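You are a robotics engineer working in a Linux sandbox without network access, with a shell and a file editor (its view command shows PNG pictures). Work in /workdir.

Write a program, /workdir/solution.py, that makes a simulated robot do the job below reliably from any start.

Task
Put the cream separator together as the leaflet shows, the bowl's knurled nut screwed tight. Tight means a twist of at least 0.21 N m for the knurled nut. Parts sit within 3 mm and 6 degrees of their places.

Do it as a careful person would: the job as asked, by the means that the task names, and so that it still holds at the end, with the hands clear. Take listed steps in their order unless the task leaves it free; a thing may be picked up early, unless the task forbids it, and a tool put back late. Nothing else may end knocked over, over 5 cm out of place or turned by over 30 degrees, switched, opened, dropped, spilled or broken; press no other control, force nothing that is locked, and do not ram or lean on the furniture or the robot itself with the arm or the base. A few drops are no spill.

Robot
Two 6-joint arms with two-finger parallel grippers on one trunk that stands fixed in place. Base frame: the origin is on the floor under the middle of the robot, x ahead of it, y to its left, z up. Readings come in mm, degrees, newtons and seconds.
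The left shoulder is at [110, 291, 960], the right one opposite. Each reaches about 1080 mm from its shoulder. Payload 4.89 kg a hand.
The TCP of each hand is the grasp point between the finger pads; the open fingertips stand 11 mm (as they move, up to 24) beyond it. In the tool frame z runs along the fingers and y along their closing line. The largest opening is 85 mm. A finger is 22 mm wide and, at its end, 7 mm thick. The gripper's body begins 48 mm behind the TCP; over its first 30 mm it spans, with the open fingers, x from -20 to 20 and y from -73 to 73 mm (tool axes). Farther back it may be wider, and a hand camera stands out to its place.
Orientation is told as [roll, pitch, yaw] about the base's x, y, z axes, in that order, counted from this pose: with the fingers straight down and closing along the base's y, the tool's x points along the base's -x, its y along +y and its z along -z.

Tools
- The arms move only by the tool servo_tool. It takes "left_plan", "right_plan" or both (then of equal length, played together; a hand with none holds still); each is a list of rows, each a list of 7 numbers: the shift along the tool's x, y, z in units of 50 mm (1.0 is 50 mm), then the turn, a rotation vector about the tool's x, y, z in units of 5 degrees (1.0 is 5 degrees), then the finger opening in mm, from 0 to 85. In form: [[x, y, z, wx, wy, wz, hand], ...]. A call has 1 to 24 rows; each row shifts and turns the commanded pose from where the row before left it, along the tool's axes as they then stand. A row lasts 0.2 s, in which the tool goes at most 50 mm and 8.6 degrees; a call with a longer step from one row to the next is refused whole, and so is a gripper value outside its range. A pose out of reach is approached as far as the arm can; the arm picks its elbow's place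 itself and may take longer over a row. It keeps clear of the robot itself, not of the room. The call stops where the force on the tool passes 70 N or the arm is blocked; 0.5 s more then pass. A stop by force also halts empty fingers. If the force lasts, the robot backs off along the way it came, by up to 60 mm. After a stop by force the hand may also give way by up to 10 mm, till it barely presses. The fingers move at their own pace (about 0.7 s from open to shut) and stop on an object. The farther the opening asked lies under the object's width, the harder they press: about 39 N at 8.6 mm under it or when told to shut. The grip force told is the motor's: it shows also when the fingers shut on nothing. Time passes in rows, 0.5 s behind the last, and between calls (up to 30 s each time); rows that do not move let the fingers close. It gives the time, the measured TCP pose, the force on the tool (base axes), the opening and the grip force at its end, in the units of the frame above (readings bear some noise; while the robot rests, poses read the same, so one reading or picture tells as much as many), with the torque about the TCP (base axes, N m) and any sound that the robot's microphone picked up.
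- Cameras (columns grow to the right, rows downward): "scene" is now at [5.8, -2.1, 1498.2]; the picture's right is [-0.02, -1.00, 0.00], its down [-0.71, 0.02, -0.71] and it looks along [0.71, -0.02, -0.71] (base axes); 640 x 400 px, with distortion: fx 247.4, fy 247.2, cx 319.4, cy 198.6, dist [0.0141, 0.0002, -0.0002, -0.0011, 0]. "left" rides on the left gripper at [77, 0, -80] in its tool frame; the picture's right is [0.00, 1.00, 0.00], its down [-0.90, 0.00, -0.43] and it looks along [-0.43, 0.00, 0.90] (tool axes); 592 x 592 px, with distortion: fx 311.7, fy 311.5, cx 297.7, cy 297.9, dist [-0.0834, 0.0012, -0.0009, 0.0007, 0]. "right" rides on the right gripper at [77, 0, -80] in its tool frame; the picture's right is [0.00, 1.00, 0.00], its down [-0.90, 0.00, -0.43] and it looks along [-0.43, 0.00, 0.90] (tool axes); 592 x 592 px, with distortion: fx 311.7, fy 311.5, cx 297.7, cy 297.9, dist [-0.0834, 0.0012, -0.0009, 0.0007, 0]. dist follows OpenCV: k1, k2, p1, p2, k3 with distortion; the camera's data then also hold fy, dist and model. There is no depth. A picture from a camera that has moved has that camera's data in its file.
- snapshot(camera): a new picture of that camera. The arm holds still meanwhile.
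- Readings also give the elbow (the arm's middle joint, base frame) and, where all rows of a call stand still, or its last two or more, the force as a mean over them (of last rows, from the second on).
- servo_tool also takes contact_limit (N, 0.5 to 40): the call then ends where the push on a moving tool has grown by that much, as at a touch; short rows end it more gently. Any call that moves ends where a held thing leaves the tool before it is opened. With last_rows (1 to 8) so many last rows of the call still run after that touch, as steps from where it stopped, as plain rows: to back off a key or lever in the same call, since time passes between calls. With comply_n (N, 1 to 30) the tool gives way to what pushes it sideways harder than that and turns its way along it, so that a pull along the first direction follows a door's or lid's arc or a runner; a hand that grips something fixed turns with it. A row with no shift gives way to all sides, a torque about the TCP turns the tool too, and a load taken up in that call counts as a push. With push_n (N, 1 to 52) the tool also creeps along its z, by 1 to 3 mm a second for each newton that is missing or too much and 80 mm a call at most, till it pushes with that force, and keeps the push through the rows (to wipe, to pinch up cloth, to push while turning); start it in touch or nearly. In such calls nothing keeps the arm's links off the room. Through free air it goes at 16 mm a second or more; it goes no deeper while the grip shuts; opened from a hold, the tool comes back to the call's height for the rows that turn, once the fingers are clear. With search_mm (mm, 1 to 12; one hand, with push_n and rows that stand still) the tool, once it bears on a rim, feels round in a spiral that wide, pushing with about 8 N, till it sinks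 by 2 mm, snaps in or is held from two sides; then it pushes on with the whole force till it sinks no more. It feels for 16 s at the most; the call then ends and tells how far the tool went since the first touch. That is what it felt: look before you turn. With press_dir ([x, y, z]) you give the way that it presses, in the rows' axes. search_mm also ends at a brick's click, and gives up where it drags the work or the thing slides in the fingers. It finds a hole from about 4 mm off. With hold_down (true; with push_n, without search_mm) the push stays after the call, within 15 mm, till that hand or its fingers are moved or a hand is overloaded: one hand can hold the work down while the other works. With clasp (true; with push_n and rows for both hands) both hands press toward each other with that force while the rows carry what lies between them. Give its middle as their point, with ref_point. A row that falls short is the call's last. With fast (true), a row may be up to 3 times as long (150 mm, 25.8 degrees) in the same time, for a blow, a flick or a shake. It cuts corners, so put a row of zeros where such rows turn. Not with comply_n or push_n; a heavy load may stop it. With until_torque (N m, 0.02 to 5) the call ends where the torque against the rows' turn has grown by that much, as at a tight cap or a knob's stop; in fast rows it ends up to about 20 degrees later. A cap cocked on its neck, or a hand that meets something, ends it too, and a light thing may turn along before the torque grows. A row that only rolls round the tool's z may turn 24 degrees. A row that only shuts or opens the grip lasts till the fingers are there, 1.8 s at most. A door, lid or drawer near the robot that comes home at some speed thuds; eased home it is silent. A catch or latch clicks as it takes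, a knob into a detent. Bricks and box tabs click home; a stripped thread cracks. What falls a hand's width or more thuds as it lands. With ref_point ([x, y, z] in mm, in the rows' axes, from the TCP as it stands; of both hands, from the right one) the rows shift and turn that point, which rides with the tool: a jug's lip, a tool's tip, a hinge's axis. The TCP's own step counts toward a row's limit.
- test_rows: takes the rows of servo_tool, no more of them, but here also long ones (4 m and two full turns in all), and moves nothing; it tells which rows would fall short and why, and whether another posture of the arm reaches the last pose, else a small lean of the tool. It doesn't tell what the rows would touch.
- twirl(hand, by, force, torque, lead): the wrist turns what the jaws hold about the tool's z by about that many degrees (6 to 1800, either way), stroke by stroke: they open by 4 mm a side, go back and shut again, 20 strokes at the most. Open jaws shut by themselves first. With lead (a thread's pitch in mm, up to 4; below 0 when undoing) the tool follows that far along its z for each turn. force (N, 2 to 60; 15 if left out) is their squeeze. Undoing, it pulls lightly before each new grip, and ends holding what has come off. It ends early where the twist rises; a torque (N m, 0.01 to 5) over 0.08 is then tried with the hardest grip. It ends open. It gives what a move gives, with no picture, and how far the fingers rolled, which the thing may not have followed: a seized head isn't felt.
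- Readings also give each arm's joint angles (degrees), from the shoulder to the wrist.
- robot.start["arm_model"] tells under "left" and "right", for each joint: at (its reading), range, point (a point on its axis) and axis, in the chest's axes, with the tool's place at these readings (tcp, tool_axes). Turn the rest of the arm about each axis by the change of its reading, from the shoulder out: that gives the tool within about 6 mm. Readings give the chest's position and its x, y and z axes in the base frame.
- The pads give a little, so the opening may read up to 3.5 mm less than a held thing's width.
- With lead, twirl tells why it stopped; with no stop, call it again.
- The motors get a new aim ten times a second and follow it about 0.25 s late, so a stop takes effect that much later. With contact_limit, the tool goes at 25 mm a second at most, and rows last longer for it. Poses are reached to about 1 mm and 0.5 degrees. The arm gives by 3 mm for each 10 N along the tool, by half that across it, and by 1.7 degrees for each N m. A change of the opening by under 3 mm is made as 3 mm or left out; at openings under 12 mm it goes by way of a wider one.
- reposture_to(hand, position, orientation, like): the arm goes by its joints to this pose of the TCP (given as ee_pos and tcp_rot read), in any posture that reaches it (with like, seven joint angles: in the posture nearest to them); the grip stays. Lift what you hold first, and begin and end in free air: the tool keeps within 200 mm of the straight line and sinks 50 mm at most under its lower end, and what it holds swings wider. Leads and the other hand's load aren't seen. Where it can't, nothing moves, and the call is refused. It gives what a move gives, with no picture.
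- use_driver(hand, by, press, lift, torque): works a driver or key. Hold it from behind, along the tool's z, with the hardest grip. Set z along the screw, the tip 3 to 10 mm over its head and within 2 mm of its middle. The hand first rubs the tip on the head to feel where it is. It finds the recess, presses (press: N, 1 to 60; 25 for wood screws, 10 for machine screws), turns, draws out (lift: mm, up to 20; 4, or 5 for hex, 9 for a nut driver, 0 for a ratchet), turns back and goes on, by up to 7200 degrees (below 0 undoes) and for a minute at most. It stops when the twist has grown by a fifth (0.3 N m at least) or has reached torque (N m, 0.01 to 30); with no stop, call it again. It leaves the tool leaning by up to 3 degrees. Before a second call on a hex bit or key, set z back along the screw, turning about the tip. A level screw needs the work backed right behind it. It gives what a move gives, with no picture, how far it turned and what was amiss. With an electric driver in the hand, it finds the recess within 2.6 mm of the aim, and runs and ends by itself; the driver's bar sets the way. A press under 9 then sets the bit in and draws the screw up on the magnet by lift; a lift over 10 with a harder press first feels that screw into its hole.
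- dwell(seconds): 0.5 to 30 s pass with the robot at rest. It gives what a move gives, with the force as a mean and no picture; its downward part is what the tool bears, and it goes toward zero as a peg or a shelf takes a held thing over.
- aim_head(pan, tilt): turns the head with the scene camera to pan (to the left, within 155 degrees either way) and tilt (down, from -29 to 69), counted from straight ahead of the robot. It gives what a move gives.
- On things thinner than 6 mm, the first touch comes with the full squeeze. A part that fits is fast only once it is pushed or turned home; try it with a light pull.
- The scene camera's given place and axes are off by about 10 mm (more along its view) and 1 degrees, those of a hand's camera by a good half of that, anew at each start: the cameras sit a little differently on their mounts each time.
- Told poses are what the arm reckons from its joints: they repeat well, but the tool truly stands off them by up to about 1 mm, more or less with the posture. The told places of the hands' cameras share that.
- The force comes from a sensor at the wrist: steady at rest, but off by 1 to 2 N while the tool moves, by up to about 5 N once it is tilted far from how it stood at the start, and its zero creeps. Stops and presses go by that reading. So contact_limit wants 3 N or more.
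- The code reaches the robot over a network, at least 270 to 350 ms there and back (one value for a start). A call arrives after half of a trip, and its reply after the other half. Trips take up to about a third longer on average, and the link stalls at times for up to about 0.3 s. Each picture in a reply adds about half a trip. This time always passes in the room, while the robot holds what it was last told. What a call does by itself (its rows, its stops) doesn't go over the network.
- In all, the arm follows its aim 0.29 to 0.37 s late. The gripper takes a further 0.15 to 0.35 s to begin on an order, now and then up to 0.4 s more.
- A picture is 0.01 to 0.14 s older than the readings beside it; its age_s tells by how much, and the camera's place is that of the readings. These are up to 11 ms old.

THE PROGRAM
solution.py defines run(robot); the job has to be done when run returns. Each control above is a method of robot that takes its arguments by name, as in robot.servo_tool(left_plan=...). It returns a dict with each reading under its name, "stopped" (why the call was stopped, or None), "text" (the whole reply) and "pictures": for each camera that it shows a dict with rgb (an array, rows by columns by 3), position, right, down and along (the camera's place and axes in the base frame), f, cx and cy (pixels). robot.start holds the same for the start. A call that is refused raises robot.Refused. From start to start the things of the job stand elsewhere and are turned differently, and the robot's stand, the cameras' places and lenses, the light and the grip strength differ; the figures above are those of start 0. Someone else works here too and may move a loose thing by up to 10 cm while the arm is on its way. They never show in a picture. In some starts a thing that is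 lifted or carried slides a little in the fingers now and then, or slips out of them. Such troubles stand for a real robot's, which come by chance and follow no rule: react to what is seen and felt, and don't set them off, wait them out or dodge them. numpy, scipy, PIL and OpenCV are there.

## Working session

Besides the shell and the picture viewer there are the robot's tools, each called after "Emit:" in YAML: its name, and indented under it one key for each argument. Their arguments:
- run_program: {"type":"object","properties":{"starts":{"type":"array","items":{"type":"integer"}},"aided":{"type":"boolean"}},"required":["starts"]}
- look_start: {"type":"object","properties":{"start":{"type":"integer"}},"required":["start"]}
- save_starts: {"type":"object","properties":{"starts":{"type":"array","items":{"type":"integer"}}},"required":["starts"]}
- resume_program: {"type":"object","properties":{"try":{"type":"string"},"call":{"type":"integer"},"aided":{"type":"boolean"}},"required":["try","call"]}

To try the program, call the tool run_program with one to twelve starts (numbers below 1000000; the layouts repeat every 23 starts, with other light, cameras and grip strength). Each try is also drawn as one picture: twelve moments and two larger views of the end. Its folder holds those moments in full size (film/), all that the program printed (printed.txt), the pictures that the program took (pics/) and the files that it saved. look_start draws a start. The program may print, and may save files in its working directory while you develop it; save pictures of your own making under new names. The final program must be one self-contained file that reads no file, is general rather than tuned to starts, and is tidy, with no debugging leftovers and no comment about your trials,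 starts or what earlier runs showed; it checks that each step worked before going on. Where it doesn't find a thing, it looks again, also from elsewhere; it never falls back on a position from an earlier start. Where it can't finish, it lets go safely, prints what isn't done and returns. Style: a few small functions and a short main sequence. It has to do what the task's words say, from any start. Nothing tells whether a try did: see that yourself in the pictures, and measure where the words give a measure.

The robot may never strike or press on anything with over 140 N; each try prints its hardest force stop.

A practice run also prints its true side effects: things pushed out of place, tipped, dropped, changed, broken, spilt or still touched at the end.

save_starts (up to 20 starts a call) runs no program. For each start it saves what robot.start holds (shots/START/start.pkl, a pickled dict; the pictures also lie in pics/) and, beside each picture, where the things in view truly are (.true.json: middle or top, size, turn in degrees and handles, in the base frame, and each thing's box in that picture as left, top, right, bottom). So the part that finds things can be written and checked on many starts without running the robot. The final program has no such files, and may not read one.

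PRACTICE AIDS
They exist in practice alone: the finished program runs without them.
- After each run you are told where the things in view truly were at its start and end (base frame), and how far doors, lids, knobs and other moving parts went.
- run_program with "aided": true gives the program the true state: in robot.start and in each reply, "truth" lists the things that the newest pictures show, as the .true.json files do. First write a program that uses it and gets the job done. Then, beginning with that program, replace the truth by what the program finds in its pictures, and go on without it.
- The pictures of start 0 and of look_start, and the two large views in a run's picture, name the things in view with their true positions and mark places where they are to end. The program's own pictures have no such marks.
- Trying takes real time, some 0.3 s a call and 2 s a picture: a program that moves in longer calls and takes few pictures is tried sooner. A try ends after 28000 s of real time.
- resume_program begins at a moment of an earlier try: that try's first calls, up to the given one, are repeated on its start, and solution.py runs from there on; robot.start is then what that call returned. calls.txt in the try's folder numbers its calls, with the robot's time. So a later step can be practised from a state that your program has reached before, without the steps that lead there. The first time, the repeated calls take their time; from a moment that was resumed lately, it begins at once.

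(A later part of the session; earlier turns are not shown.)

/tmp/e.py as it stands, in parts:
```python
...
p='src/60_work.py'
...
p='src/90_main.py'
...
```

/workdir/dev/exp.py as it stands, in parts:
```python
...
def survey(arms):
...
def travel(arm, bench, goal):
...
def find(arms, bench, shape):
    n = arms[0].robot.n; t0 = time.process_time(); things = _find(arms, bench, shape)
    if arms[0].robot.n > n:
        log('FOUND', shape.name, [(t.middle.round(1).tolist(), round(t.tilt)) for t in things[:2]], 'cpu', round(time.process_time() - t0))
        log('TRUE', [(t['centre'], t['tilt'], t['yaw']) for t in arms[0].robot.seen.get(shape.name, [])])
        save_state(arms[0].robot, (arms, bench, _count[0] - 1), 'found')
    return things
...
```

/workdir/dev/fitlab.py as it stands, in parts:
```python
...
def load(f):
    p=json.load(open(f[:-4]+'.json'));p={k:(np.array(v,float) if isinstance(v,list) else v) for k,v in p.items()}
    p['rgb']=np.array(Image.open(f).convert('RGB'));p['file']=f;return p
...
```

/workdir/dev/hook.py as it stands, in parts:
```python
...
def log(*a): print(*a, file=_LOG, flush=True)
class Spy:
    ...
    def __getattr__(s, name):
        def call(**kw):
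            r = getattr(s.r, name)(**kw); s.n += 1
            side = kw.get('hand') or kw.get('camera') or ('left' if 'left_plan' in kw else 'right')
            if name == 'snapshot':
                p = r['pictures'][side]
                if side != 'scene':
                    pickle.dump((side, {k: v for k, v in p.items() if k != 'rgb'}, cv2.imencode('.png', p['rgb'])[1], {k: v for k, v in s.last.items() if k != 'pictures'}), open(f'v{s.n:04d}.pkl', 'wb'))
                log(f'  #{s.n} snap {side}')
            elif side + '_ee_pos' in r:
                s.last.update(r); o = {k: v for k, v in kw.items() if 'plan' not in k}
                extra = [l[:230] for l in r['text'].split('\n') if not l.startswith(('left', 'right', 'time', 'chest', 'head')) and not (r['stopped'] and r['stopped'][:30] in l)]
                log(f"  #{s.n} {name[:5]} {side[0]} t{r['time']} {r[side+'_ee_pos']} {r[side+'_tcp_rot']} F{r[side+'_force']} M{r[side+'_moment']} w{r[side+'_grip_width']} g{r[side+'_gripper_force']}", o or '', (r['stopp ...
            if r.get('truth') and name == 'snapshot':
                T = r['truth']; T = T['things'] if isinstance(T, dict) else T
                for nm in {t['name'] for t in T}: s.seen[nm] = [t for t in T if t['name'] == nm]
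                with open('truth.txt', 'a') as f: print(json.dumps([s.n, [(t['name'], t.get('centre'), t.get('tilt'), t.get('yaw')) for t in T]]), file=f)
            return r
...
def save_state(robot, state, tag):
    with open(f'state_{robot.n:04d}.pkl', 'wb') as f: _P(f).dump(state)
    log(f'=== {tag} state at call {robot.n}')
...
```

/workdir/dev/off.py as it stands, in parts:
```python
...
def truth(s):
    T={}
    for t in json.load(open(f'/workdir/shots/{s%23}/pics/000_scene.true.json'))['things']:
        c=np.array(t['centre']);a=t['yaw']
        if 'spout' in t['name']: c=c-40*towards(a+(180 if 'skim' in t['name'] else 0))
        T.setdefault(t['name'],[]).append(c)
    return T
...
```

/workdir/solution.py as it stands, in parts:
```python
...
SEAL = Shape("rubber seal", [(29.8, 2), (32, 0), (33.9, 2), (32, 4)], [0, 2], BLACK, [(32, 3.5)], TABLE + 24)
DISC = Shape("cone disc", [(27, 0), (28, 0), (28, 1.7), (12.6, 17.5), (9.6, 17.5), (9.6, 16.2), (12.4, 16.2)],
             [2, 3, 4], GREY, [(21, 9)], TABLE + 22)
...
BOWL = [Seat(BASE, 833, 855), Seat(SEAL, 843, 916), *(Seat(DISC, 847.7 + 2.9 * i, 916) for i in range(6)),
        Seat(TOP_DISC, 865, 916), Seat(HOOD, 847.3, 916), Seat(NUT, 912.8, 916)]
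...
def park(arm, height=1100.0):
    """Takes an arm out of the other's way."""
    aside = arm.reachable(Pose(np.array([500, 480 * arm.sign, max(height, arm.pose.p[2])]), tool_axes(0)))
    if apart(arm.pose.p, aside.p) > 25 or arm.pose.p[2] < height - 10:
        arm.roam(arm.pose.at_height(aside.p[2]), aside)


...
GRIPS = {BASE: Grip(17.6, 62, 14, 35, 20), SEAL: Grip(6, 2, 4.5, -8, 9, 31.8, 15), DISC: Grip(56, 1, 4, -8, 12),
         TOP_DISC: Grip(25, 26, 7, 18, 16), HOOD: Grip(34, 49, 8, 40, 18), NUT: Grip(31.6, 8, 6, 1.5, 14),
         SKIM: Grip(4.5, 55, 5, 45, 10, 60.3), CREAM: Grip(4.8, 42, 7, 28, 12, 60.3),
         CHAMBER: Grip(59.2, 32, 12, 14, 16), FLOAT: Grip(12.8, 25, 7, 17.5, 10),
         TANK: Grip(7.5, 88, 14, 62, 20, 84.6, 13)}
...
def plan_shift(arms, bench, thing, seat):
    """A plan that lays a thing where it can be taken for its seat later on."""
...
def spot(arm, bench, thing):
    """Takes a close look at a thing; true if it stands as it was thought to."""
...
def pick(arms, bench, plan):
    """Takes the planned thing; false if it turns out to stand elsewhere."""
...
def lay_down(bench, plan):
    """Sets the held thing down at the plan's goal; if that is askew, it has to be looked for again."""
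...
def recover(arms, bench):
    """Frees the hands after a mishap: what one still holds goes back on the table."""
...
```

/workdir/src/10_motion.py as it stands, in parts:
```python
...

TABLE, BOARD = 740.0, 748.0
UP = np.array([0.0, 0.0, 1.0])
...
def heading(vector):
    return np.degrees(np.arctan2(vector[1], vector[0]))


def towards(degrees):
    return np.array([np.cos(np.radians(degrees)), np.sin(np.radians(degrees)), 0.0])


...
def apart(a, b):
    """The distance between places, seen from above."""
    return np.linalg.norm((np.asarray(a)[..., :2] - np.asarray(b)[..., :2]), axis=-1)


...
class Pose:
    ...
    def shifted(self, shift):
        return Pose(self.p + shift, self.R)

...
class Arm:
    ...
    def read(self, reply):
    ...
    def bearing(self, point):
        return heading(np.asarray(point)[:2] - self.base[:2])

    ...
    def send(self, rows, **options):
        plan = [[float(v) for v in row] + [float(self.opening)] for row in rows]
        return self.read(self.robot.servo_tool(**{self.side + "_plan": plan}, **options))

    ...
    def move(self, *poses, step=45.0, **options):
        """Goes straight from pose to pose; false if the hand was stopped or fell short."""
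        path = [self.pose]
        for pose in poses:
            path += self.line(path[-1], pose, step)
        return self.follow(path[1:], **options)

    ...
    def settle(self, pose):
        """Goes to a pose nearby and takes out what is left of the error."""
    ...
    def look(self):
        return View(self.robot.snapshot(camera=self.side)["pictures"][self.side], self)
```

View /workdir/runs/022_start11/film.png

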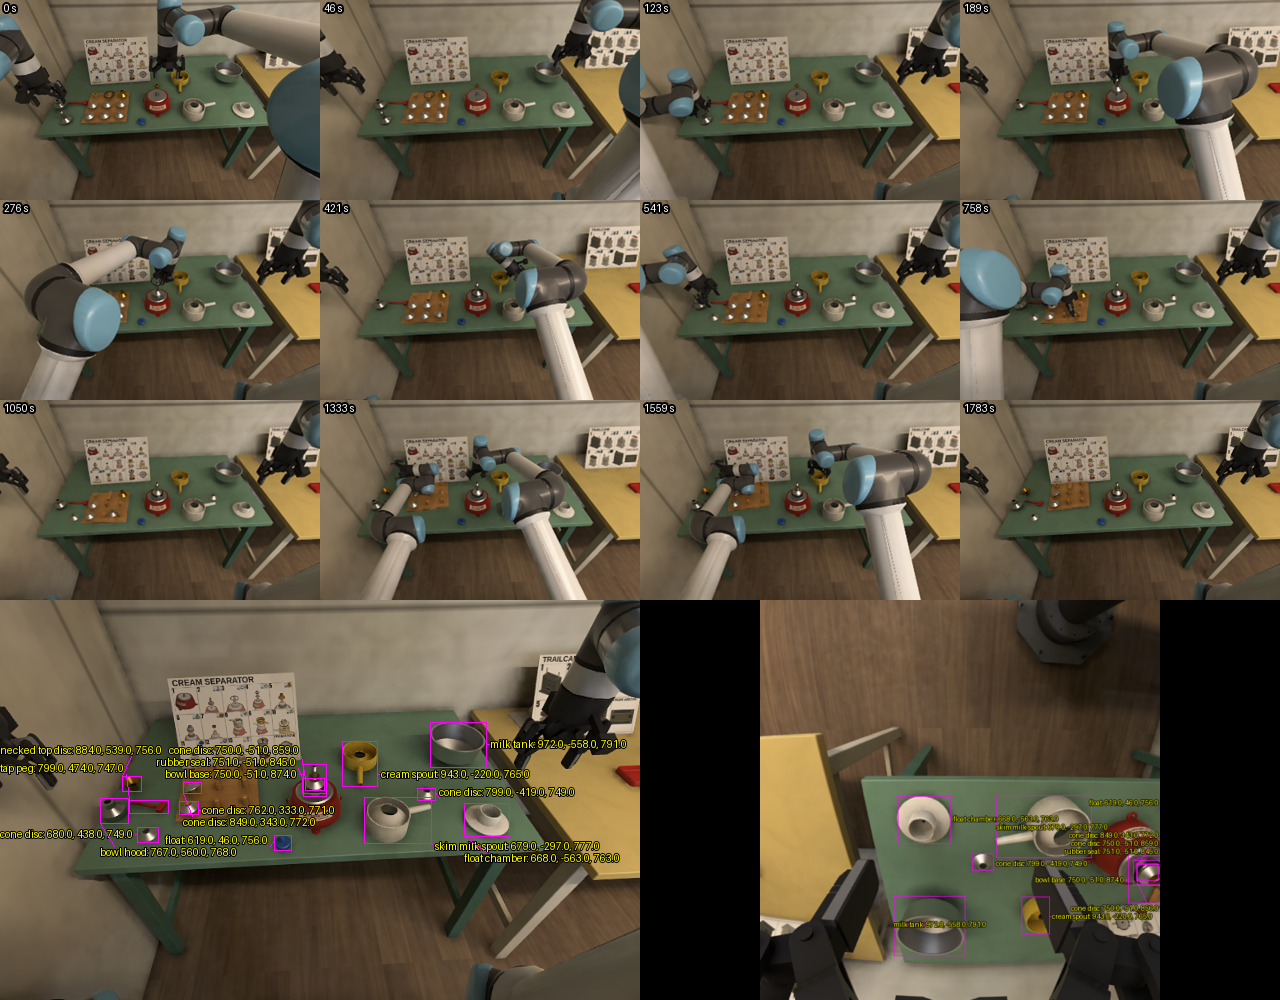

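```bash
cd /workdir && cat > dev/drops.py <<'EOF'
import sys,glob,re,json,numpy as np
for d in sorted(glob.glob(f'/workdir/runs/{sys.argv[1]}*')):
    L=open(d+'/log.txt').read().split('\n')
    try: T=[json.loads(l) for l in open(d+'/truth.txt')]
    except: T=[]
    n=0
    for i,l in enumerate(L):
        m=re.match(r'  #(\d+)',l)
        if m: n=int(m[1])
        if l.startswith('DROP') or 'held thing left' in l:
            name=re.match(r'DROP ([a-z ]+) ',l)[1] if l.startswith('DROP') else re.match(r'plan ([a-z ]+) (left|right)',[x for x in L[:i] if x.startswith('plan')][-1])[1]
            where=l[l.index('['):l.index(']')+1]
            before=[t[1] for k,ts in T if k<n for t in ts if t[0]==name and t[2] is not None and t[2]<3]
            after=[t for k,ts in T if n<k<n+45 for t in ts if t[0]==name and (t[2] is None or t[2]>3 or all(np.linalg.norm(np.subtract(t[1],b))>5 for b in before))]
            j=next((j for j in range(i,len(L)) if L[j].startswith(('=== install','=== FAILED'))),None)
            mis=sum(x.startswith('MISHAP') for x in L[i:j]);plans=sum(x.startswith('plan') for x in L[i:j])
            print(d[-7:].split('t')[-1],n,'' if l.startswith('DROP') else 'REAL',name,re.sub(r'\.\d+','',where),'->',after[0][1:3] if after else None,'|',L[j][4:11] if j else 'END',mis,plans)
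EOF
python3 dev/drops.py 022; python3 dev/drops.py 021
```

```text
0 63  rubber seal [750  -0 947] -> [[767.0, 128.0, 754.0], 177] | FAILED  10 6
0 266  cone disc [702  91 950] -> [[658.0, 489.0, 749.0], 180] | FAILED  2 9
0 450  necked top disc [782  75 952] -> None | FAILED  10 0
0 553  bowl hood [788 158 915] -> [[800.0, 517.0, 768.0], 0] | install 1 2
0 618  knurled nut [840 120 881] -> None | install 1 2
10 61  skim milk spout [ 692 -158   848] -> [[737.0, -186.0, 777.0], 0] | install 1 1
10 116  cream spout [ 886 -201  936] -> [[879.0, -247.0, 765.0], 0] | install 1 1
10 170  float chamber [ 796 -157  966] -> [[797.0, -255.0, 763.0], 0] | install 1 1
10 205  float [936 -49 959] -> [[935.0, -79.0, 756.0], 0] | install 1 1
10 245  milk tank [ 883   -92 1035] -> [[926.0, -190.0, 791.0], 0] | install 1 1
10 281  tap peg [810 235 920] -> [[867.0, 128.0, 747.0], 89] | FAILED  10 0
11 45  bowl base [745 -32  916] -> [[734.0, 90.0, 781.0], 0] | install 1 1
11 83  rubber seal [811 170 848] -> [[835.0, 251.0, 799.0], 8] | install 1 1
11 119  cone disc [749 -34 950] -> [[666.0, 170.0, 773.0], 31] | install 1 4
11 214  cone disc [743 -33 949] -> [[685.0, 219.0, 759.0], 0] | install 8 8
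11 241 REAL cone disc [689, 197, 839] -> None | install 7 7
11 258 REAL cone disc [685, 217, 787] -> None | install 6 6
11 274 REAL cone disc [685, 216, 790] -> None | install 5 5
11 290 REAL cone disc [686, 218, 792] -> None | install 4 4
11 307 REAL cone disc [685, 217, 792] -> None | install 3 3
11 324 REAL cone disc [686, 217, 794] -> [[749.0, -52.0, 937.0], 4] | install 2 2
11 343 REAL cone disc [685, 217, 793] -> [[749.0, -52.0, 937.0], 4] | install 1 1
11 382  necked top disc [767  -2 952] -> [[843.0, 91.0, 756.0], 180] | FAILED  9 1
11 495  knurled nut [865 -53 881] -> None | FAILED  10 1
13 46  skim milk spout [ 681  -125  847] -> [[646.0, -189.0, 777.0], 0] | install 1 2
13 101  cream spout [830  -29  936] -> [[891.0, -127.0, 765.0], 0] | install 1 1
13 143 REAL float chamber [664, -412, 896] -> [[747.0, 49.0, 958.0], 0] | install 1 1
13 144  float chamber [726 -74 966] -> [[747.0, 49.0, 958.0], 0] | install 1 1
13 184  float [882  45 959] -> [[902.0, 50.0, 756.0], 0] | install 1 1
13 229  milk tank [ 845 -255  915] -> [[869.0, -356.0, 791.0], 0] | install 1 1
13 353 REAL tap peg [931, 173, 799] -> [[905.0, 164.0, 747.0], 89] | FAILED  5 6
14 45  skim milk spout [ 646 -139  911] -> [[637.0, -223.0, 777.0], 0] | install 1 1
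14 95  cream spout [ 942 -105  936] -> [[990.0, -181.0, 765.0], 0] | install 1 1
14 158  float [ 832  -204  895] -> [[868.0, -282.0, 756.0], 0] | install 1 1
14 226  tap peg [ 751    9 1135] -> [[730.0, 9.0, 990.0], 98] | FAILED  6 0
15 44  bowl base [790 293 866] -> [[874.0, 318.0, 761.0], 109] | END 8 2
17 44  bowl base [788 107 916] -> [[771.0, 171.0, 781.0], 0] | install 1 1
17 79  rubber seal [847 310 835] -> [[855.0, 358.0, 797.0], 4] | install 1 1
17 115  cone disc [784 224 856 ] -> [[780.0, 262.0, 772.0], 33] | install 1 2
17 175  cone disc [786 203  889] -> [[779.0, 270.0, 773.0], 32] | FAILED  9 9
17 218 REAL cone disc [879, -159, 784] -> None | FAILED  8 7
17 234 REAL cone disc [879, -158, 788] -> None | FAILED  7 6
17 251 REAL cone disc [876, -162, 784] -> None | FAILED  6 5
17 269 REAL cone disc [876, -163, 783] -> None | FAILED  5 4
17 286 REAL cone disc [876, -163, 779] -> None | FAILED  4 3
17 303 REAL cone disc [877, -160, 783] -> None | FAILED  3 2
17 319 REAL cone disc [877, -160, 782] -> None | FAILED  2 1
17 351  necked top disc [813  99 952] -> [[831.0, 174.0, 756.0], 0] | install 1 1
17 388  bowl hood [800  336 881] -> [[797.0, 394.0, 785.0], 13] | install 1 2
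17 458  knurled nut [841  -9 942] -> None | install 1 1
20 44  bowl base [742 168 915] -> [[753.0, 329.0, 770.0], 110] | install 1 2
20 212  bowl hood [755  17 964] -> [[857.0, 126.0, 793.0], 58] | install 1 2
20 275  knurled nut [651 -39 895] -> None | install 1 1
21 75  skim milk spout [795 -15 963 ] -> [[330.0, -568.0, 37.0], 180] | END 10 0
22 84  skim milk spout [657 -87 911 ] -> [[638.0, -196.0, 777.0], 0] | install 1 1
22 129  cream spout [ 818 -219  935] -> [[844.0, -235.0, 765.0], 0] | install 1 1
22 192  float [ 934 -104  897 ] -> [[985.0, -128.0, 756.0], 0] | install 1 1
22 230  milk tank [ 892 -416  869] -> [[916.0, -428.0, 803.0], 44] | install 1 2
22 345  tap peg [ 740  -37 1132] -> [[862.0, -253.0, 747.0], 89] | install 1 1
4 44  bowl base [721 150 871] -> [[703.0, 237.0, 791.0], 0] | install 1 1
4 86  rubber seal [779  54 937] -> [[801.0, 149.0, 773.0], 13] | FAILED  9 9
4 285 REAL rubber seal [910, 423, 781] -> None | FAILED  1 0
4 433  bowl hood [772  -4 964] -> [[798.0, 97.0, 778.0], 0] | install 1 1
4 486  knurled nut [787 -30 941] -> None | FAILED  9 0
9 43 REAL skim milk spout [615, -228, 844] -> [[663.0, -235.0, 807.0], 0] | install 1 1
9 125  float chamber [ 725 -159  965] -> [[692.0, -221.0, 763.0], 0] | install 1 1
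9 196  tap peg [823 198 949] -> [[850.0, 286.0, 761.0], 104] | FAILED  10 0
18 470 REAL tap peg [956, 307, 795] -> None | END 2 1
19 45 REAL bowl base [711, 222, 948] -> None | END 7 0
2 278 REAL cream spout [890, -234, 997] -> None | install 2 2
2 355 REAL float chamber [754, -246, 982] -> None | install 1 1
6 96 REAL cone disc [743, 12, 960] -> None | install 1 1
```

```bash
cd /workdir && cat > dev/lg.sh <<'EOF'
#!/bin/bash
# lg.sh RUN FROMCALL TOCALL [width]
f=$(ls -d /workdir/runs/$1*|head -1)/log.txt
awk -v a=$2 -v b=$3 '/^  #[0-9]/{n=substr($1,2)+0} n>=a&&n<=b' $f | grep -v "stock\| snap " | sed -E 's/ servo//; s/ t[0-9.]+//; s/ M\[[^]]*\]//; s/np.float64//g; s/stopped in row ([0-9]+) \([a-z ]*\): /STOP\1 /; s/the force on the tool changed by as much.*/touch/; s/; the commanded.*//; s/.contact_limit./cl/; s/(\.[0-9][0-9])[0-9]+/\1/g; s/, /,/g' | cut -c1-${4:-170}
EOF
chmod +x dev/lg.sh; dev/lg.sh 022_start17 208 236; grep -nE "^(plan|put|spot|===|MISHAP).*(disc|cone)" runs/022_start4/log.txt runs/022_start0/log.txt | sed -E 's/(\.[0-9][0-9])[0-9]+/\1/g' | cut -c1-190 | head -50
```

```text
  #209 r [860.8,-166.0,913.0] [0.0,-15.0,17.7] F[0.0,-1.2,-0.4] w85.1 g0.1   
  #211 r [888.9,-177.9,913.0] [0.2,-14.9,117.4] F[-0.2,0.6,0.9] w85.1 g0.1   
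FOUND cone disc [([879.8,-159.8,748.8],0),([687.9,349.4,770.8],0)] cpu 2
TRUE [([800.0,50.0,856.0],0,-75.0),([687.0,349.0,771.0],0,-85.0),([680.0,433.0,771.0],0,-85.0),([840.0,-280.0,749.0],0,-29.0),([880.0,-160.0,749.0],0,-144.0),([765.0,440.
=== found state at call 212
plan cone disc right 0 19.99 [0. 0. 0.] -> 30.05 [0. 0. 0.] [800.36  50.12 850.6 ] 0 cost 5 56
  #213 r [880.0,-159.9,804.6] [0.1,-0.2,20.3] F[0.3,-0.3,0.3] w85.1 g0.0   
spot cone disc [ 879.86 -159.32  740.  ] [0.05 0.46 0.  ] 0.73 0.5 1.0
  #215 r [880.0,-160.0,804.9] [0.1,-0.3,19.8] F[0.3,-0.4,0.3] w68.5 g0.0   
  #216 r [879.9,-159.0,759.3] [0.3,0.2,20.3] F[-0.2,0.2,0.2] w68.5 g0.1 {cl: 5}  
  #217 r [881.1,-158.7,770.8] [-0.2,-0.1,20.3] F[-2.1,-0.9,19.2] w40.0 g16.6   
  #218 r [879.8,-159.3,784.1] [0.0,0.2,20.3] F[0.4,-0.7,-0.5] w44.0 g0.2  STOP5 the held thing left the tool
MISHAP the cone disc did not come up
  #219 l [500.8,480.3,1100.9] [0.2,0.1,0.0] F[0.6,-0.8,0.9] w85.1 g0.0   
  #220 r [879.9,-159.0,844.4] [0.0,0.2,20.3] F[-0.1,-0.7,-0.5] w44.0 g0.0   
  #221 r [879.9,-159.0,844.3] [0.0,0.2,20.3] F[-0.1,-0.8,-0.4] w84.8 g0.1   
  #222 r [875.1,-139.2,907.5] [0.0,-14.9,-82.3] F[0.2,-0.8,-0.6] w84.8 g0.0   
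  #224 r [859.4,-166.3,912.0] [-0.2,-15.0,17.6] F[0.1,-1.4,-0.8] w84.8 g0.0   
  #226 r [888.0,-178.2,912.7] [-0.1,-14.9,117.9] F[-0.2,1.0,1.0] w84.8 g0.0   
FOUND cone disc [([879.5,-158.9,748.8],0),([687.9,349.4,770.8],0)] cpu 3
TRUE [([800.0,50.0,856.0],0,-75.0),([687.0,349.0,771.0],0,-85.0),([680.0,433.0,771.0],0,-85.0),([840.0,-280.0,749.0],0,-29.0),([879.0,-159.0,749.0],0,-148.0),([765.0,440.
=== found state at call 227
plan cone disc right 0 -9.99 [ 0.  0. -0.] -> 30.05 [0. 0. 0.] [800.36  50.12 850.6 ] 0 cost 7 56
  #228 r [879.6,-158.3,857.1] [0.0,0.0,-10.0] F[0.0,-0.4,0.2] w84.8 g0.1   
  #229 r [879.3,-158.4,805.4] [0.0,0.0,-9.9] F[0.0,-0.5,0.6] w84.8 g0.1   
spot cone disc [ 879.74 -158.89  740.  ] [0.23 0.01 0.  ] 0.81 0.58 1.0
  #231 r [879.3,-158.4,805.4] [0.0,0.0,-9.9] F[-0.1,-0.6,0.5] w68.0 g0.1   
  #232 r [879.8,-158.5,759.1] [0.0,0.0,-10.4] F[0.5,-0.3,0.4] w68.0 g0.1 {cl: 5}  
  #233 r [880.1,-158.3,760.4] [-0.1,0.0,-10.4] F[0.1,-0.9,3.4] w56.0 g33.7   
  #234 r [879.8,-158.5,788.9] [0.0,0.0,-10.4] F[-0.3,-0.4,0.0] w44.0 g0.0  STOP7 the held thing left the tool
MISHAP the cone disc did not come up
  #235 l [500.8,480.3,1100.9] [0.2,0.1,0.0] F[0.4,-0.3,1.1] w85.1 g0.1   
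  #236 r [879.6,-158.3,848.9] [0.0,0.0,-10.4] F[-0.1,-0.4,0.0] w44.0 g0.1   
runs/022_start4/log.txt:494:plan cone disc left 33 -63.84 [ 1.6  -3.29 -0.  ] -> -10.00 [-0. 30.  0.] [760. 400. 740.] 0 cost 6 56
runs/022_start4/log.txt:519:plan cone disc left 33 45.02 [-1.83 -3.42 -0.  ] -> -70.00 [-0. 30. -0.] [880. 360. 740.] 0 cost 11 56
runs/022_start4/log.txt:545:plan cone disc right 0 40.00 [ 0.  0. -0.] -> 29.38 [0. 0. 0.] [749.99 -50.51 847.7 ] 0 cost 0 56
runs/022_start4/log.txt:551:spot cone disc [723.99 109.55 762.  ] [ 0.71 -0.06  0.  ] 0.84 0.75 1.0
runs/022_start4/log.txt:567:put cone disc [749.48 -50.87 853.53] over seat 5.8 short 5.7 [-1.5  1.6  0. ]
runs/022_start4/log.txt:574:=== install cone disc state at call 388
runs/022_start4/log.txt:575:plan cone disc right 0 39.99 [0. 0. 0.] -> 29.38 [0. 0. 0.] [749.99 -50.51 850.6 ] 0 cost 0 56
runs/022_start4/log.txt:578:spot cone disc [638.98 114.27 762.  ] [-0.19 -0.16  0.  ] 0.88 0.83 1.0
runs/022_start4/log.txt:592:put cone disc [749.51 -50.87 854.38] over seat 3.8 short 3.5 [-1.4  1.5  0.3]
runs/022_start4/log.txt:599:=== install cone disc state at call 405
runs/022_start4/log.txt:600:plan necked top disc left 0 -20.00 [0. 0. 0.] -> -30.61 [0. 0. 0.] [749.99 -50.51 853.4 ] 0 cost 9 25
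runs/022_start4/log.txt:604:spot necked top disc [808.07 103.01 762.  ] [-0.15  0.42  0.  ] 0.86 0.78 1.0
runs/022_start4/log.txt:619:put necked top disc [750.22 -50.44 853.52] over seat 0.1 short -4 [0.1 1.2 2.8]
runs/022_start4/log.txt:626:=== install necked top disc state at call 424
runs/022_start0/log.txt:395:plan cone disc left 0 -20.0 [0. 0. 0.] -> -30.01 [0. 0. 0.] [750.15  -0.4  847.7 ] 0 cost 0 56
runs/022_start0/log.txt:399:spot cone disc [740.15 182.89 762.  ] [-0.27 -0.02  0.  ] 0.93 0.75 1.0
runs/022_start0/log.txt:415:put cone disc [750.29  -0.24 854.  ] over seat 6.3 short 6.4 [-0.2  1.1  0.8]
runs/022_start0/log.txt:422:=== install cone disc state at call 257
runs/022_start0/log.txt:423:plan cone disc left 0 -19.99 [ 0.  0. -0.] -> -30.01 [0. 0. 0.] [750.15  -0.4  850.6 ] 0 cost 0 56
runs/022_start0/log.txt:426:spot cone disc [655.05 182.54 762.  ] [-0.45  0.56  0.  ] 0.95 0.67 1.0
runs/022_start0/log.txt:453:plan cone disc left 178 30.96 [  1.8  -19.72  -0.  ] -> -25.00 [-0. 70.  0.] [687.93 476.3  775.76] 90 cost 215 56.0
runs/022_start0/log.txt:477:plan cone disc left 178 -139.64 [ 0.25 61.73  0.  ] -> 5.00 [ -0. -50.  -0.] [751.81 479.28 774.09] 70 cost 176 56.0
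runs/022_start0/log.txt:503:plan cone disc left 180 -6.32 [ -0.05 -39.62   0.  ] -> -70.00 [ 0. 70. -0.] [802.81 432.27 774.31] 70 cost 179 56.0
runs/022_start0/log.txt:530:plan cone disc left 178 -94.97 [ 2.46 60.29 -0.  ] -> -1.77e-15 [  0. -50.  -0.] [791.78 440.   774.09] 70 cost 182 56.0
runs/022_start0/log.txt:535:MISHAP the fingers met something on the way to the cone disc
runs/022_start0/log.txt:551:plan cone disc left 178 49.25 [  0.28 -41.78   0.  ] -> -70.0 [ 0. 70. -0.] [802.81 432.27 774.31] 70 cost 196 56.0
runs/022_start0/log.txt:579:plan cone disc left 178 178.50 [-2.79 60.75  0.  ] -> -4.66e-14 [  0. -50.   0.] [791.78 440.   774.09] 70 cost 190 56.0
runs/022_start0/log.txt:604:plan cone disc left 180 -93.32 [ 0.14 59.77  0.  ] -> -1.33e-14 [  0. -50.   0.] [791.78 440.   774.09] 70 cost 181 56.0
runs/022_start0/log.txt:635:plan cone disc left 179 -93.75 [ 0.11 59.31  0.  ] -> 4.44e-15 [ -0. -50.   0.] [791.78 440.   774.09] 70 cost 196 56.0
runs/022_start0/log.txt:661:plan cone disc left 179 71.90 [ -0.51 -30.25  -0.  ] -> -70.0 [ 0. 70. -0.] [802.95 431.9  775.34] 80 cost 193 56.0
runs/022_start0/log.txt:674:=== FAILED cone disc
runs/022_start0/log.txt:678:=== install cone disc state at call 440
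runs/022_start0/log.txt:679:plan necked top disc left 0 -19.99 [ 0.  0. -0.] -> -30.01 [0. 0. 0.] [750.15  -0.4  853.4 ] 0 cost 5 25
runs/022_start0/log.txt:682:spot necked top disc [827.95 182.25 762.  ] [ 2.5  -0.87  0.  ] 0.85 0.89 1.0
runs/022_start0/log.txt:710:MISHAP there is no way to take the necked top disc
runs/022_start0/log.txt:727:MISHAP there is no way to take the necked top disc
runs/022_start0/log.txt:744:MISHAP there is no way to take the necked top disc
runs/022_start0/log.txt:761:MISHAP there is no way to take the necked top disc
runs/022_start0/log.txt:778:MISHAP there is no way to take the necked top disc
runs/022_start0/log.txt:795:MISHAP there is no way to take the necked top disc
runs/022_start0/log.txt:812:MISHAP there is no way to take the necked top disc
runs/022_start0/log.txt:829:MISHAP there is no way to take the necked top disc
runs/022_start0/log.txt:846:MISHAP there is no way to take the necked top disc
runs/022_start0/log.txt:847:=== FAILED necked top disc
runs/022_start0/log.txt:851:=== install necked top disc state at call 543
```

```bash
cd /workdir && cp dev/exp.py dev/exp_main.py && cat > dev/exp_flat.py <<'EOF'
def flat_try(arms, bench, thing, pre, ask, press, lean=0):
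    shape = thing.shape; arm = arms[0] if thing.pose.p[1] > 0 else arms[1]
    grip = replace(GRIPS[shape], floor=0, roll=0); park(arms[arm is arms[0]])
    def tool(): return thing.pose @ grip.tool(arm.bearing(thing.pose.p) - heading(thing.pose.R[:, 0]), lean, 1 if grip.offset else 0).shifted((11 * np.cos(np.radians(lean)) * np.sign(lean)) * towards(arm.bearing(thing.pose.p) - heading(thing.pose.R[:, 0])) * -1 * 0)
    arm.opening = 85.0
    travel(arm, bench, tool().shifted(45 * UP))
    if not spot(arm, bench, thing) and thing not in bench.loose: return
    arm.grip(pre)
    arm.move(tool().shifted(4 * UP), step=6.0, contact_limit=5); arm.settle(tool().shifted(4 * UP))
    f0 = arm.force[2]
    arm.move(arm.pose.shifted(-9 * UP), step=1.0, contact_limit=3)
    z0 = arm.pose.p[2]; arm.send([[0] * 6] * 3); f1 = arm.force[2]
    if press: arm.send([[0] * 6] * 4, push_n=press)
    f2 = arm.force[2]
    arm.grip(ask); w, g, f3, z3 = arm.width, arm.reply[arm.side + '_gripper_force'], arm.force[2], arm.pose.p[2]
    start = arm.pose
    ok = arm.move(start.shifted(60 * UP), step=6.0); h = arm.pose.p[2] - z0
    ok2 = ok and arm.move(arm.pose.shifted([0, -100 * arm.sign, 90]), arm.pose)
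    v = arm.look(); T = [t['centre'] + [t['tilt']] for t in arm.robot.seen.get(shape.name, []) if apart(np.array(t['centre']), thing.pose.p) < 40]
    log('TRY', shape.name[-4:], 'pre', pre, 'ask', ask, 'press', press, f'| z0 {z0:.1f} z3 {z3:.1f} F {f1-f0:.1f} {f2-f0:.1f} {f3-f0:.1f} w {w} g {g} -> h {h:.0f}', ok, ok2, arm.width, T)
    if ok2: arm.move(start.shifted(8 * UP), step=10.0); arm.move(start.shifted(2 * UP), step=1.5, contact_limit=3)
    arm.grip(grip.width + grip.play); arm.move(arm.pose.shifted(40 * UP))
def run(robot):
    robot = Spy(robot)
    try:
        arms = [Arm(robot, side) for side in ("left", "right")]
        bench = survey(arms); save_state(robot, (arms, bench, 0), 'survey')
        for shape, tries in ((DISC, [(61, 55.5, 0), (61, 55, 8), (61, 54, 8), (61, 55.5, 20), (61, 54, 20), (61, 44, 20), (61, 56, 12), (61, 50, 8), (61, 55, 35), (61, 44, 35)]), (SEAL, [(16, 0, 0), (16, 0, 8), (16, 4, 5), (16, 0, 15)])):
            thing = find(arms, bench, shape)[0]
            plan = plan_shift(arms, bench, thing, BOWL[2 if shape is DISC else 1]); pick(arms, bench, plan); lay_down(bench, plan); thing = bench.loose[-1]
            save_state(robot, (arms, bench, 0), 'laid')
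            for t in tries:
                if thing not in bench.loose: thing = min(find(arms, bench, shape), key=lambda t: t.pose.p[2])
                try: flat_try(arms, bench, thing, *t)
                except Trouble as e: log('MISHAP', e); recover(arms, bench)
    except Exception as e: log(traceback.format_exc()); print('CRASH', repr(e))
EOF
sed -i 's/TABLE, BOARD = 740.0, 748.0/TABLE, BOARD = 740.0, 750.0/' src/10_motion.py; cat src/*.py dev/hook.py dev/exp_flat.py > solution.py; python3 -m py_compile solution.py; python3 - <<'EOF'
import pickle,numpy as np
np.set_printoptions(precision=2,suppress=True,linewidth=200)
r=pickle.load(open('/workdir/shots/0/start.pkl','rb'));m=r['arm_model']
for s in m:
    print(s);v=m[s]
    if isinstance(v,dict):
        for k,x in v.items():
            if isinstance(x,list) and isinstance(x[0],dict): [print('  ',j) for j in x]
            else: print(' ',k,x)
    else: print(v)
EOF
```

```text
left
  at [-21.25, -4.34, 0.0, 99.98, 95.62, 90.0, -21.27]
  range [[-170.0, 170.0], [-95.0, 112.0], [0.0, 0.0], [2.0, 164.0], [-66.0, 273.0], [-170.0, 170.0], [-175.0, 175.0]]
  point [[60.0, 420.0, 0.0], [110.0, 291.4, 0.0], [110.0, 291.4, 0.0], [32.5, 401.8, 423.8], [396.1, 543.2, 385.3], [442.2, 424.8, 385.3], [535.3, 461.1, 285.3]]
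  axis [[0.0, 0.0, -1.0], [-0.3625, 0.932, 0.0], [0.0, 0.0, 0.0], [-0.3625, 0.932, 0.0], [0.3625, -0.932, 0.0], [0.932, 0.3625, -0.0002], [0.0002, 0.0001, 1.0]]
  slides [False, False, False, False, False, False, False]
  tcp [535.3, 461.1, 143.2]
  tool_axes [[-1.0, 0.0003, 0.0002], [0.0003, 1.0, -0.0001], [-0.0002, -0.0001, -1.0]]
right
  at [18.37, 9.65, 0.0, 88.92, 98.63, 89.93, 18.4]
  range [[-170.0, 170.0], [-95.0, 112.0], [0.0, 0.0], [2.0, 164.0], [-66.0, 273.0], [-170.0, 170.0], [-175.0, 175.0]]
  point [[60.0, -420.0, 0.0], [16.5, -289.0, 0.0], [16.5, -289.0, 0.0], [125.4, -390.9, 419.0], [493.3, -268.7, 360.6], [453.2, -148.2, 360.6], [548.2, -116.6, 260.8]]
  axis [[0.0, 0.0, 1.0], [-0.3152, 0.949, 0.0], [0.0, 0.0, 0.0], [-0.3152, 0.949, 0.0], [0.3152, -0.949, 0.0], [-0.949, -0.3152, -0.0011], [0.0007, 0.0015, -1.0]]
  slides [False, False, False, False, False, False, False]
  tcp [548.3, -116.3, 118.7]
  tool_axes [[-1.0, 0.0006, -0.0007], [0.0006, 1.0, 0.0015], [0.0007, 0.0015, -1.0]]
```

Emit:
run_program:
  starts: [17,11,4]
  aided: true

```text
start 17: the program ran to its end; ended at 401 s after 164 calls; force stops 0; side effects: sep seal is still touched; sep skim is still touched; picture: runs/023_start17/film.png
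truly, at the start (base frame, mm): bowl base middle [694.0, 582.0, 781.0], turned 153.0 degrees; rubber seal middle [857.0, 363.0, 766.0], turned -85.0 degrees; cone disc middle [694.0, 264.0, 771.0], turned -85.0 degrees; cone disc middle [687.0, 349.0, 771.0], turned -85.0 degrees; cone disc middle [680.0, 433.0, 771.0], turned -85.0 degrees; cone disc middle [779.0, 271.0, 771.0], turned -85.0 degrees; cone disc middle [772.0, 356.0, 771.0], turned -85.0 degrees; cone disc middle [765.0, 440.0, 771.0], turned -85.0 degrees; necked top disc middle [864.0, 278.0, 778.0], turned -85.0 degrees; bowl hood middle [798.0, 583.0, 768.0], turned 104.0 degrees; skim milk spout middle [742.0, -180.0, 777.0], turned 68.0 degrees; cream spout middle [1038.0, -51.0, 765.0], turned 16.0 degrees; float chamber middle [758.0, -432.0, 763.0], turned -118.0 degrees; float middle [967.0, 272.0, 756.0], turned 107.0 degrees; milk tank middle [1022.0, -302.0, 791.0], turned 78.0 degrees; tap peg middle [905.0, 469.0, 750.0], turned 0.0 degrees
truly, at the end (base frame, mm): bowl base middle [694.0, 582.0, 781.0], turned 153.0 degrees; rubber seal middle [880.0, -160.0, 823.0], turned -46.0 degrees; cone disc middle [694.0, 264.0, 771.0], turned -85.0 degrees; cone disc middle [687.0, 349.0, 771.0], turned -85.0 degrees; cone disc middle [680.0, 433.0, 771.0], turned -85.0 degrees; cone disc middle [785.0, -247.0, 749.0], turned -100.0 degrees; cone disc middle [772.0, 356.0, 771.0], turned -85.0 degrees; cone disc middle [765.0, 440.0, 771.0], turned -85.0 degrees; necked top disc middle [864.0, 278.0, 778.0], turned -85.0 degrees; bowl hood middle [798.0, 583.0, 768.0], turned 104.0 degrees; skim milk spout middle [843.0, -132.0, 779.0], turned 72.0 degrees; cream spout middle [1038.0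, -51.0, 765.0], turned 16.0 degrees; float chamber middle [758.0, -432.0, 763.0], turned -118.0 degrees; float middle [967.0, 272.0, 756.0], turned 107.0 degrees; milk tank middle [1022.0, -302.0, 791.0], turned 78.0 degrees; tap peg middle [905.0, 469.0, 750.0], turned 0.0 degrees
CRASH Trouble('the hand lost its load or did not get through')

start 11: the program ran to its end; ended at 580 s after 258 calls; force stops 0; side effects: none; picture: runs/023_start11/film.png
truly, at the start (base frame, mm): bowl base middle [657.0, 472.0, 781.0], turned -161.0 degrees; rubber seal middle [836.0, 255.0, 766.0], turned -91.0 degrees; cone disc middle [665.0, 172.0, 771.0], turned -91.0 degrees; cone disc middle [666.0, 257.0, 771.0], turned -91.0 degrees; cone disc middle [667.0, 342.0, 771.0], turned -91.0 degrees; cone disc middle [750.0, 171.0, 771.0], turned -91.0 degrees; cone disc middle [751.0, 256.0, 771.0], turned -91.0 degrees; cone disc middle [752.0, 341.0, 771.0], turned -91.0 degrees; necked top disc middle [835.0, 170.0, 778.0], turned -91.0 degrees; bowl hood middle [771.0, 539.0, 768.0], turned -5.0 degrees; skim milk spout middle [679.0, -297.0, 777.0], turned 106.0 degrees; cream spout middle [943.0, -220.0, 765.0], turned 173.0 degrees; float chamber middle [668.0, -563.0, 763.0], turned -160.0 degrees; float middle [619.0, 46.0, 756.0], turned -149.0 degrees; milk tank middle [972.0, -558.0, 791.0], turned -66.0 degrees; tap peg middle [792.0, 445.0, 747.0], turned -5.0 degrees
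truly, at the end (base frame, mm): bowl base middle [657.0, 472.0, 781.0], turned -161.0 degrees; rubber seal middle [876.0, 312.0, 752.0], turned -91.0 degrees; cone disc middle [665.0, 171.0, 771.0], turned -91.0 degrees; cone disc middle [666.0, 256.0, 771.0], turned -91.0 degrees; cone disc middle [667.0, 341.0, 771.0], turned -91.0 degrees; cone disc middle [874.0, 440.0, 749.0], turned -33.0 degrees; cone disc middle [751.0, 255.0, 771.0], turned -91.0 degrees; cone disc middle [752.0, 340.0, 771.0], turned -91.0 degrees; necked top disc middle [835.0, 169.0, 778.0], turned -91.0 degrees; bowl hood middle [771.0, 539.0, 768.0], turned -5.0 degrees; skim milk spout middle [679.0, -297.0, 777.0], turned 106.0 degrees; cream spout middle [943.0, -220.0, 765.0], turned 173.0 degrees; float chamber middle [668.0, -563.0, 763.0], turned -160.0 degrees; float middle [619.0, 46.0, 756.0], turned -149.0 degrees; milk tank middle [972.0, -558.0, 791.0], turned -66.0 degrees; tap peg middle [792.0, 445.0, 747.0], turned -5.0 degrees

start 4: the program ran to its end; ended at 605 s after 268 calls; force stops 0; side effects: none; picture: runs/023_start4/film.png
truly, at the start (base frame, mm): bowl base middle [689.0, 388.0, 781.0], turned 112.0 degrees; rubber seal middle [813.0, 190.0, 766.0], turned -93.0 degrees; cone disc middle [639.0, 115.0, 771.0], turned -93.0 degrees; cone disc middle [644.0, 200.0, 771.0], turned -93.0 degrees; cone disc middle [649.0, 285.0, 771.0], turned -93.0 degrees; cone disc middle [724.0, 110.0, 771.0], turned -93.0 degrees; cone disc middle [729.0, 195.0, 771.0], turned -93.0 degrees; cone disc middle [733.0, 280.0, 771.0], turned -93.0 degrees; necked top disc middle [808.0, 105.0, 778.0], turned -93.0 degrees; bowl hood middle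 [918.0, 284.0, 768.0], turned -167.0 degrees; skim milk spout middle [722.0, -225.0, 777.0], turned -179.0 degrees; cream spout middle [1028.0, -259.0, 765.0], turned -10.0 degrees; float chamber middle [693.0, -477.0, 763.0], turned 169.0 degrees; float middle [882.0, -127.0, 756.0], turned 158.0 degrees; milk tank middle [924.0, -538.0, 791.0], turned -144.0 degrees; tap peg middle [713.0, 466.0, 747.0], turned 120.0 degrees
truly, at the end (base frame, mm): bowl base middle [689.0, 388.0, 781.0], turned 112.0 degrees; rubber seal middle [881.0, 482.0, 742.0], turned -92.0 degrees; cone disc middle [639.0, 115.0, 771.0], turned -93.0 degrees; cone disc middle [644.0, 200.0, 771.0], turned -93.0 degrees; cone disc middle [649.0, 285.0, 771.0], turned -93.0 degrees; cone disc middle [797.0, 396.0, 749.0], turned -81.0 degrees; cone disc middle [729.0, 195.0, 771.0], turned -93.0 degrees; cone disc middle [733.0, 280.0, 771.0], turned -93.0 degrees; necked top disc middle [808.0, 105.0, 778.0], turned -93.0 degrees; bowl hood middle [918.0, 284.0, 768.0], turned -167.0 degrees; skim milk spout middle [722.0, -225.0, 777.0], turned -179.0 degrees; cream spout middle [1028.0, -259.0, 765.0], turned -10.0 degrees; float chamber middle [693.0, -477.0, 763.0], turned 169.0 degrees; float middle [882.0, -127.0, 756.0], turned 158.0 degrees; milk tank middle [924.0, -538.0, 791.0], turned -144.0 degrees; tap peg middle [713.0, 466.0, 747.0], turned 120.0 degrees
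```

```bash
cd /workdir; for s in 17 11 4; do grep -E "^(TRY|MISHAP|plan)" runs/023_start$s/log.txt | sed -E 's/(\.[0-9][0-9])[0-9]+/\1/g'| cut -c1-190; echo; done; dev/lg.sh 023_start17 156 170 200
```

```text
plan cone disc right 0 40.00 [ -0. -24.  -0.] -> 20.00 [ -0. -24.  -0.] [ 800. -280.  740.] 0 cost 41 56
MISHAP the hand has met something
MISHAP the hand has met something
MISHAP the hand has met something
TRY disc pre 61 ask 55.5 press 20 | z0 758.7 z3 760.0 F 0.6 22.4 22.0 w 56.0 g 14.2 -> h 50 False False 56.0 [[798.0, -290.0, 798.0, 0]]
TRY disc pre 61 ask 54 press 20 | z0 758.6 z3 759.9 F 0.4 19.8 21.6 w 56.0 g 19.1 -> h 51 False False 49.6 [[788.0, -253.0, 749.0, 0]]
MISHAP the hand has met something
TRY disc pre 61 ask 50 press 8 | z0 758.5 z3 760.2 F 0.4 8.1 8.2 w 56.0 g 18.7 -> h 24 False False 48.0 [[785.0, -248.0, 749.0, 0]]
TRY disc pre 61 ask 55 press 35 | z0 758.8 z3 759.8 F -0.1 33.2 36.4 w 56.8 g 12.9 -> h 12 False False 55.2 [[786.0, -247.0, 749.0, 0]]
TRY disc pre 61 ask 44 press 35 | z0 758.6 z3 760.0 F 0.3 36.1 37.2 w 56.0 g 32.7 -> h 42 False False 56.0 [[785.0, -247.0, 790.0, 0]]
plan rubber seal left 0 -9.20 [-15.03  -5.86  -0.  ] -> 30.79 [-15.03  -5.86   0.  ] [ 880. -160.  740.] 0 cost 45 6

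plan cone disc left 0 -19.99 [-0. -6. -0.] -> 40.00 [-0. -6. -0.] [880. 440. 740.] 0 cost 9 56
TRY disc pre 61 ask 55.5 press 0 | z0 757.7 z3 758.5 F -0.2 -0.2 1.8 w 56.4 g 1.4 -> h 60 True True 56.1 [[880.0, 441.0, 749.0, 0]]
TRY disc pre 61 ask 55 press 8 | z0 757.4 z3 758.9 F 0.3 7.6 0.9 w 54.9 g 1.1 -> h 61 True True 54.9 [[880.0, 442.0, 808.0, 0]]
TRY disc pre 61 ask 54 press 8 | z0 757.4 z3 758.9 F 0.6 8.1 0.3 w 54.9 g 3.1 -> h 60 True True 54.9 [[880.0, 442.0, 808.0, 0]]
TRY disc pre 61 ask 55.5 press 20 | z0 757.4 z3 758.8 F 0.8 20.4 4.4 w 54.9 g 4.6 -> h 60 True True 54.9 [[880.0, 443.0, 807.0, 0]]
TRY disc pre 61 ask 54 press 20 | z0 757.3 z3 759.0 F -0.1 21.4 0.9 w 54.9 g 11.4 -> h 60 True True 54.9 [[881.0, 442.0, 808.0, 0]]
TRY disc pre 61 ask 44 press 20 | z0 757.4 z3 759.2 F 0.8 19.9 19.4 w 54.9 g 29.8 -> h 50 False False 54.9 [[881.0, 441.0, 796.0, 0]]
TRY disc pre 61 ask 56 press 12 | z0 757.5 z3 759.0 F -0.6 11.7 2.5 w 54.9 g 8.3 -> h 61 True True 54.9 [[879.0, 441.0, 808.0, 0]]
TRY disc pre 61 ask 50 press 8 | z0 757.2 z3 759.1 F -0.3 8.6 10.9 w 54.9 g 18.4 -> h 56 True True 54.9 [[877.0, 440.0, 802.0, 0]]
TRY disc pre 61 ask 55 press 35 | z0 757.5 z3 758.7 F 0.7 30.7 35.7 w 54.9 g 12.6 -> h 22 False False 55.2 [[876.0, 440.0, 749.0, 0]]
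TRY disc pre 61 ask 44 press 35 | z0 757.5 z3 758.9 F -0.4 33.4 34.6 w 54.9 g 31.3 -> h 42 False False 54.9 [[875.0, 440.0, 789.0, 0]]
plan rubber seal left 0 -1.77e-15 [-15.   0.   0.] -> 8.61e-15 [-15.   0.   0.] [880. 320. 740.] 0 cost 17 6
TRY seal pre 16 ask 0 press 8 | z0 769.1 z3 769.1 F 0.5 7.9 6.8 w 6.3 g 31.2 -> h 57 True False 6.3 [[879.0, 305.0, 822.0, 14]]
TRY seal pre 16 ask 0 press 15 | z0 772.8 z3 772.8 F -0.6 14.3 13.2 w 6.3 g 31.0 -> h 53 True True 6.3 [[876.0, 311.0, 804.0, 1]]

plan cone disc left 0 -19.99 [ 0.  0. -0.] -> 6.21e-15 [0. 0. 0.] [800. 400. 740.] 0 cost 0 56
TRY disc pre 61 ask 55.5 press 0 | z0 758.5 z3 759.7 F 0.1 0.1 2.6 w 55.6 g 0.9 -> h 60 True True 55.6 [[800.0, 401.0, 807.0, 0]]
TRY disc pre 61 ask 55 press 8 | z0 758.4 z3 759.9 F 0.6 6.2 8.6 w 55.6 g 29.5 -> h 28 False False 54.7 [[800.0, 401.0, 749.0, 0]]
TRY disc pre 61 ask 54 press 8 | z0 758.7 z3 759.8 F 1.8 8.3 8.7 w 55.6 g 2.6 -> h 16 False False 54.0 [[800.0, 400.0, 749.0, 0]]
TRY disc pre 61 ask 55.5 press 20 | z0 758.6 z3 759.9 F -0.2 20.5 21.2 w 55.3 g 13.5 -> h 51 False False 54.7 [[799.0, 400.0, 798.0, 0]]
TRY disc pre 61 ask 54 press 20 | z0 758.6 z3 760.0 F -0.4 18.1 23.0 w 55.3 g 16.7 -> h 12 False False 54.4 [[799.0, 398.0, 749.0, 0]]
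TRY disc pre 61 ask 44 press 20 | z0 758.5 z3 760.0 F 1.0 15.5 22.2 w 54.7 g 30.9 -> h 51 False False 54.7 [[799.0, 398.0, 798.0, 0]]
TRY disc pre 61 ask 56 press 12 | z0 758.5 z3 759.2 F -0.4 9.4 11.5 w 57.2 g 3.6 -> h 55 True True 55.6 [[799.0, 397.0, 749.0, 0]]
TRY disc pre 61 ask 50 press 8 | z0 758.5 z3 760.1 F 0.5 8.7 10.3 w 54.7 g 17.4 -> h 57 True True 54.7 [[798.0, 397.0, 803.0, 0]]
TRY disc pre 61 ask 55 press 35 | z0 758.6 z3 759.7 F 1.0 31.7 36.8 w 56.0 g 17.3 -> h 12 False False 54.7 [[799.0, 396.0, 749.0, 0]]
TRY disc pre 61 ask 44 press 35 | z0 758.5 z3 759.8 F 1.0 31.4 37.0 w 54.7 g 29.2 -> h 43 False False 54.7 [[798.0, 397.0, 790.0, 0]]
plan rubber seal left 0 9.99 [15.  0.  0.] -> 9.99 [15.  0.  0.] [880. 480. 740.] 0 cost 19 6
TRY seal pre 16 ask 0 press 0 | z0 768.0 z3 768.0 F -2.1 -2.1 -2.5 w 0.0 g 25.9 -> h 60 True True 0.0 [[880.0, 481.0, 742.0, 0]]
TRY seal pre 16 ask 0 press 8 | z0 768.0 z3 767.5 F 0.0 7.3 4.7 w 0.0 g 26.0 -> h 56 True True 0.0 [[880.0, 482.0, 742.0, 0]]
TRY seal pre 16 ask 4 press 5 | z0 768.1 z3 767.8 F -0.4 2.9 3.2 w 5.2 g 1.3 -> h 58 True True 4.9 [[880.0, 482.0, 742.0, 0]]
TRY seal pre 16 ask 0 press 15 | z0 767.5 z3 767.6 F -0.7 12.7 14.3 w 0.0 g 25.5 -> h 52 False False 0.0 [[881.0, 482.0, 742.0, 0]]

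  #156 l [861.5,400.9,822.7] [-14.9,-5.6,-8.4] F[-0.6,-1.0,1.0] w85.1 g0.0   
spot rubber seal [856.63 364.14 764.  ] [-0.97  0.41  0.  ] 0.69 1.0 1.0
  #158 l [861.5,400.9,822.8] [-14.9,-5.6,-8.4] F[-0.4,-0.9,0.6] w14.4 g0.2   
  #159 l [861.6,400.9,784.9] [-15.3,-6.1,-8.3] F[-0.4,-1.1,0.8] w14.4 g0.1 {cl: 5}  
  #160 l [860.6,400.7,785.0] [-14.9,-5.6,-8.4] F[-0.7,-1.2,0.8] w14.4 g0.1 {cl: 8}  
  #161 l [860.6,400.7,785.0] [-14.9,-5.6,-8.4] F[-0.5,-1.0,0.5] w6.4 g32.7   
  #162 l [860.6,400.5,814.9] [-14.9,-5.6,-8.4] F[-1.1,0.0,0.1] w6.4 g32.8   
hold rubber seal [0.02 1.84 4.33] [-7.44  1.71  1.33] 0.76 1.0 0.73
  #164 l [860.1,-130.7,837.9] [-15.7,-6.9,31.4] F[-3.1,2.6,51.0] w6.4 g32.5   
Traceback (most recent call last):
  File "solution.py",line 1817,in run
    plan = plan_shift(arms,bench,thing,BOWL[2 if shape is DISC else 1]); pick(arms,bench,plan); lay_down(bench,plan); thing = bench.loose[-1]
                                                                                                     ~~~~~~~~^^^^^^^^^^^^^
  File "solution.py",line 1400,in lay_down
    travel(arm,bench,arm.reachable(plan.tool(plan.goal).shifted(30 * UP)))
    ~~~~~~^^^^^^^^^^^^^^^^^^^^^^^^^^^^^^^^^^^^^^^^^^^^^^^^^^^^^^^^^^^^^^^^^^
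  File "solution.py",line 1319,in travel
    raise Trouble("the hand lost its load or did not get through")
<run_path>.Trouble: the hand lost its load or did not get through
```

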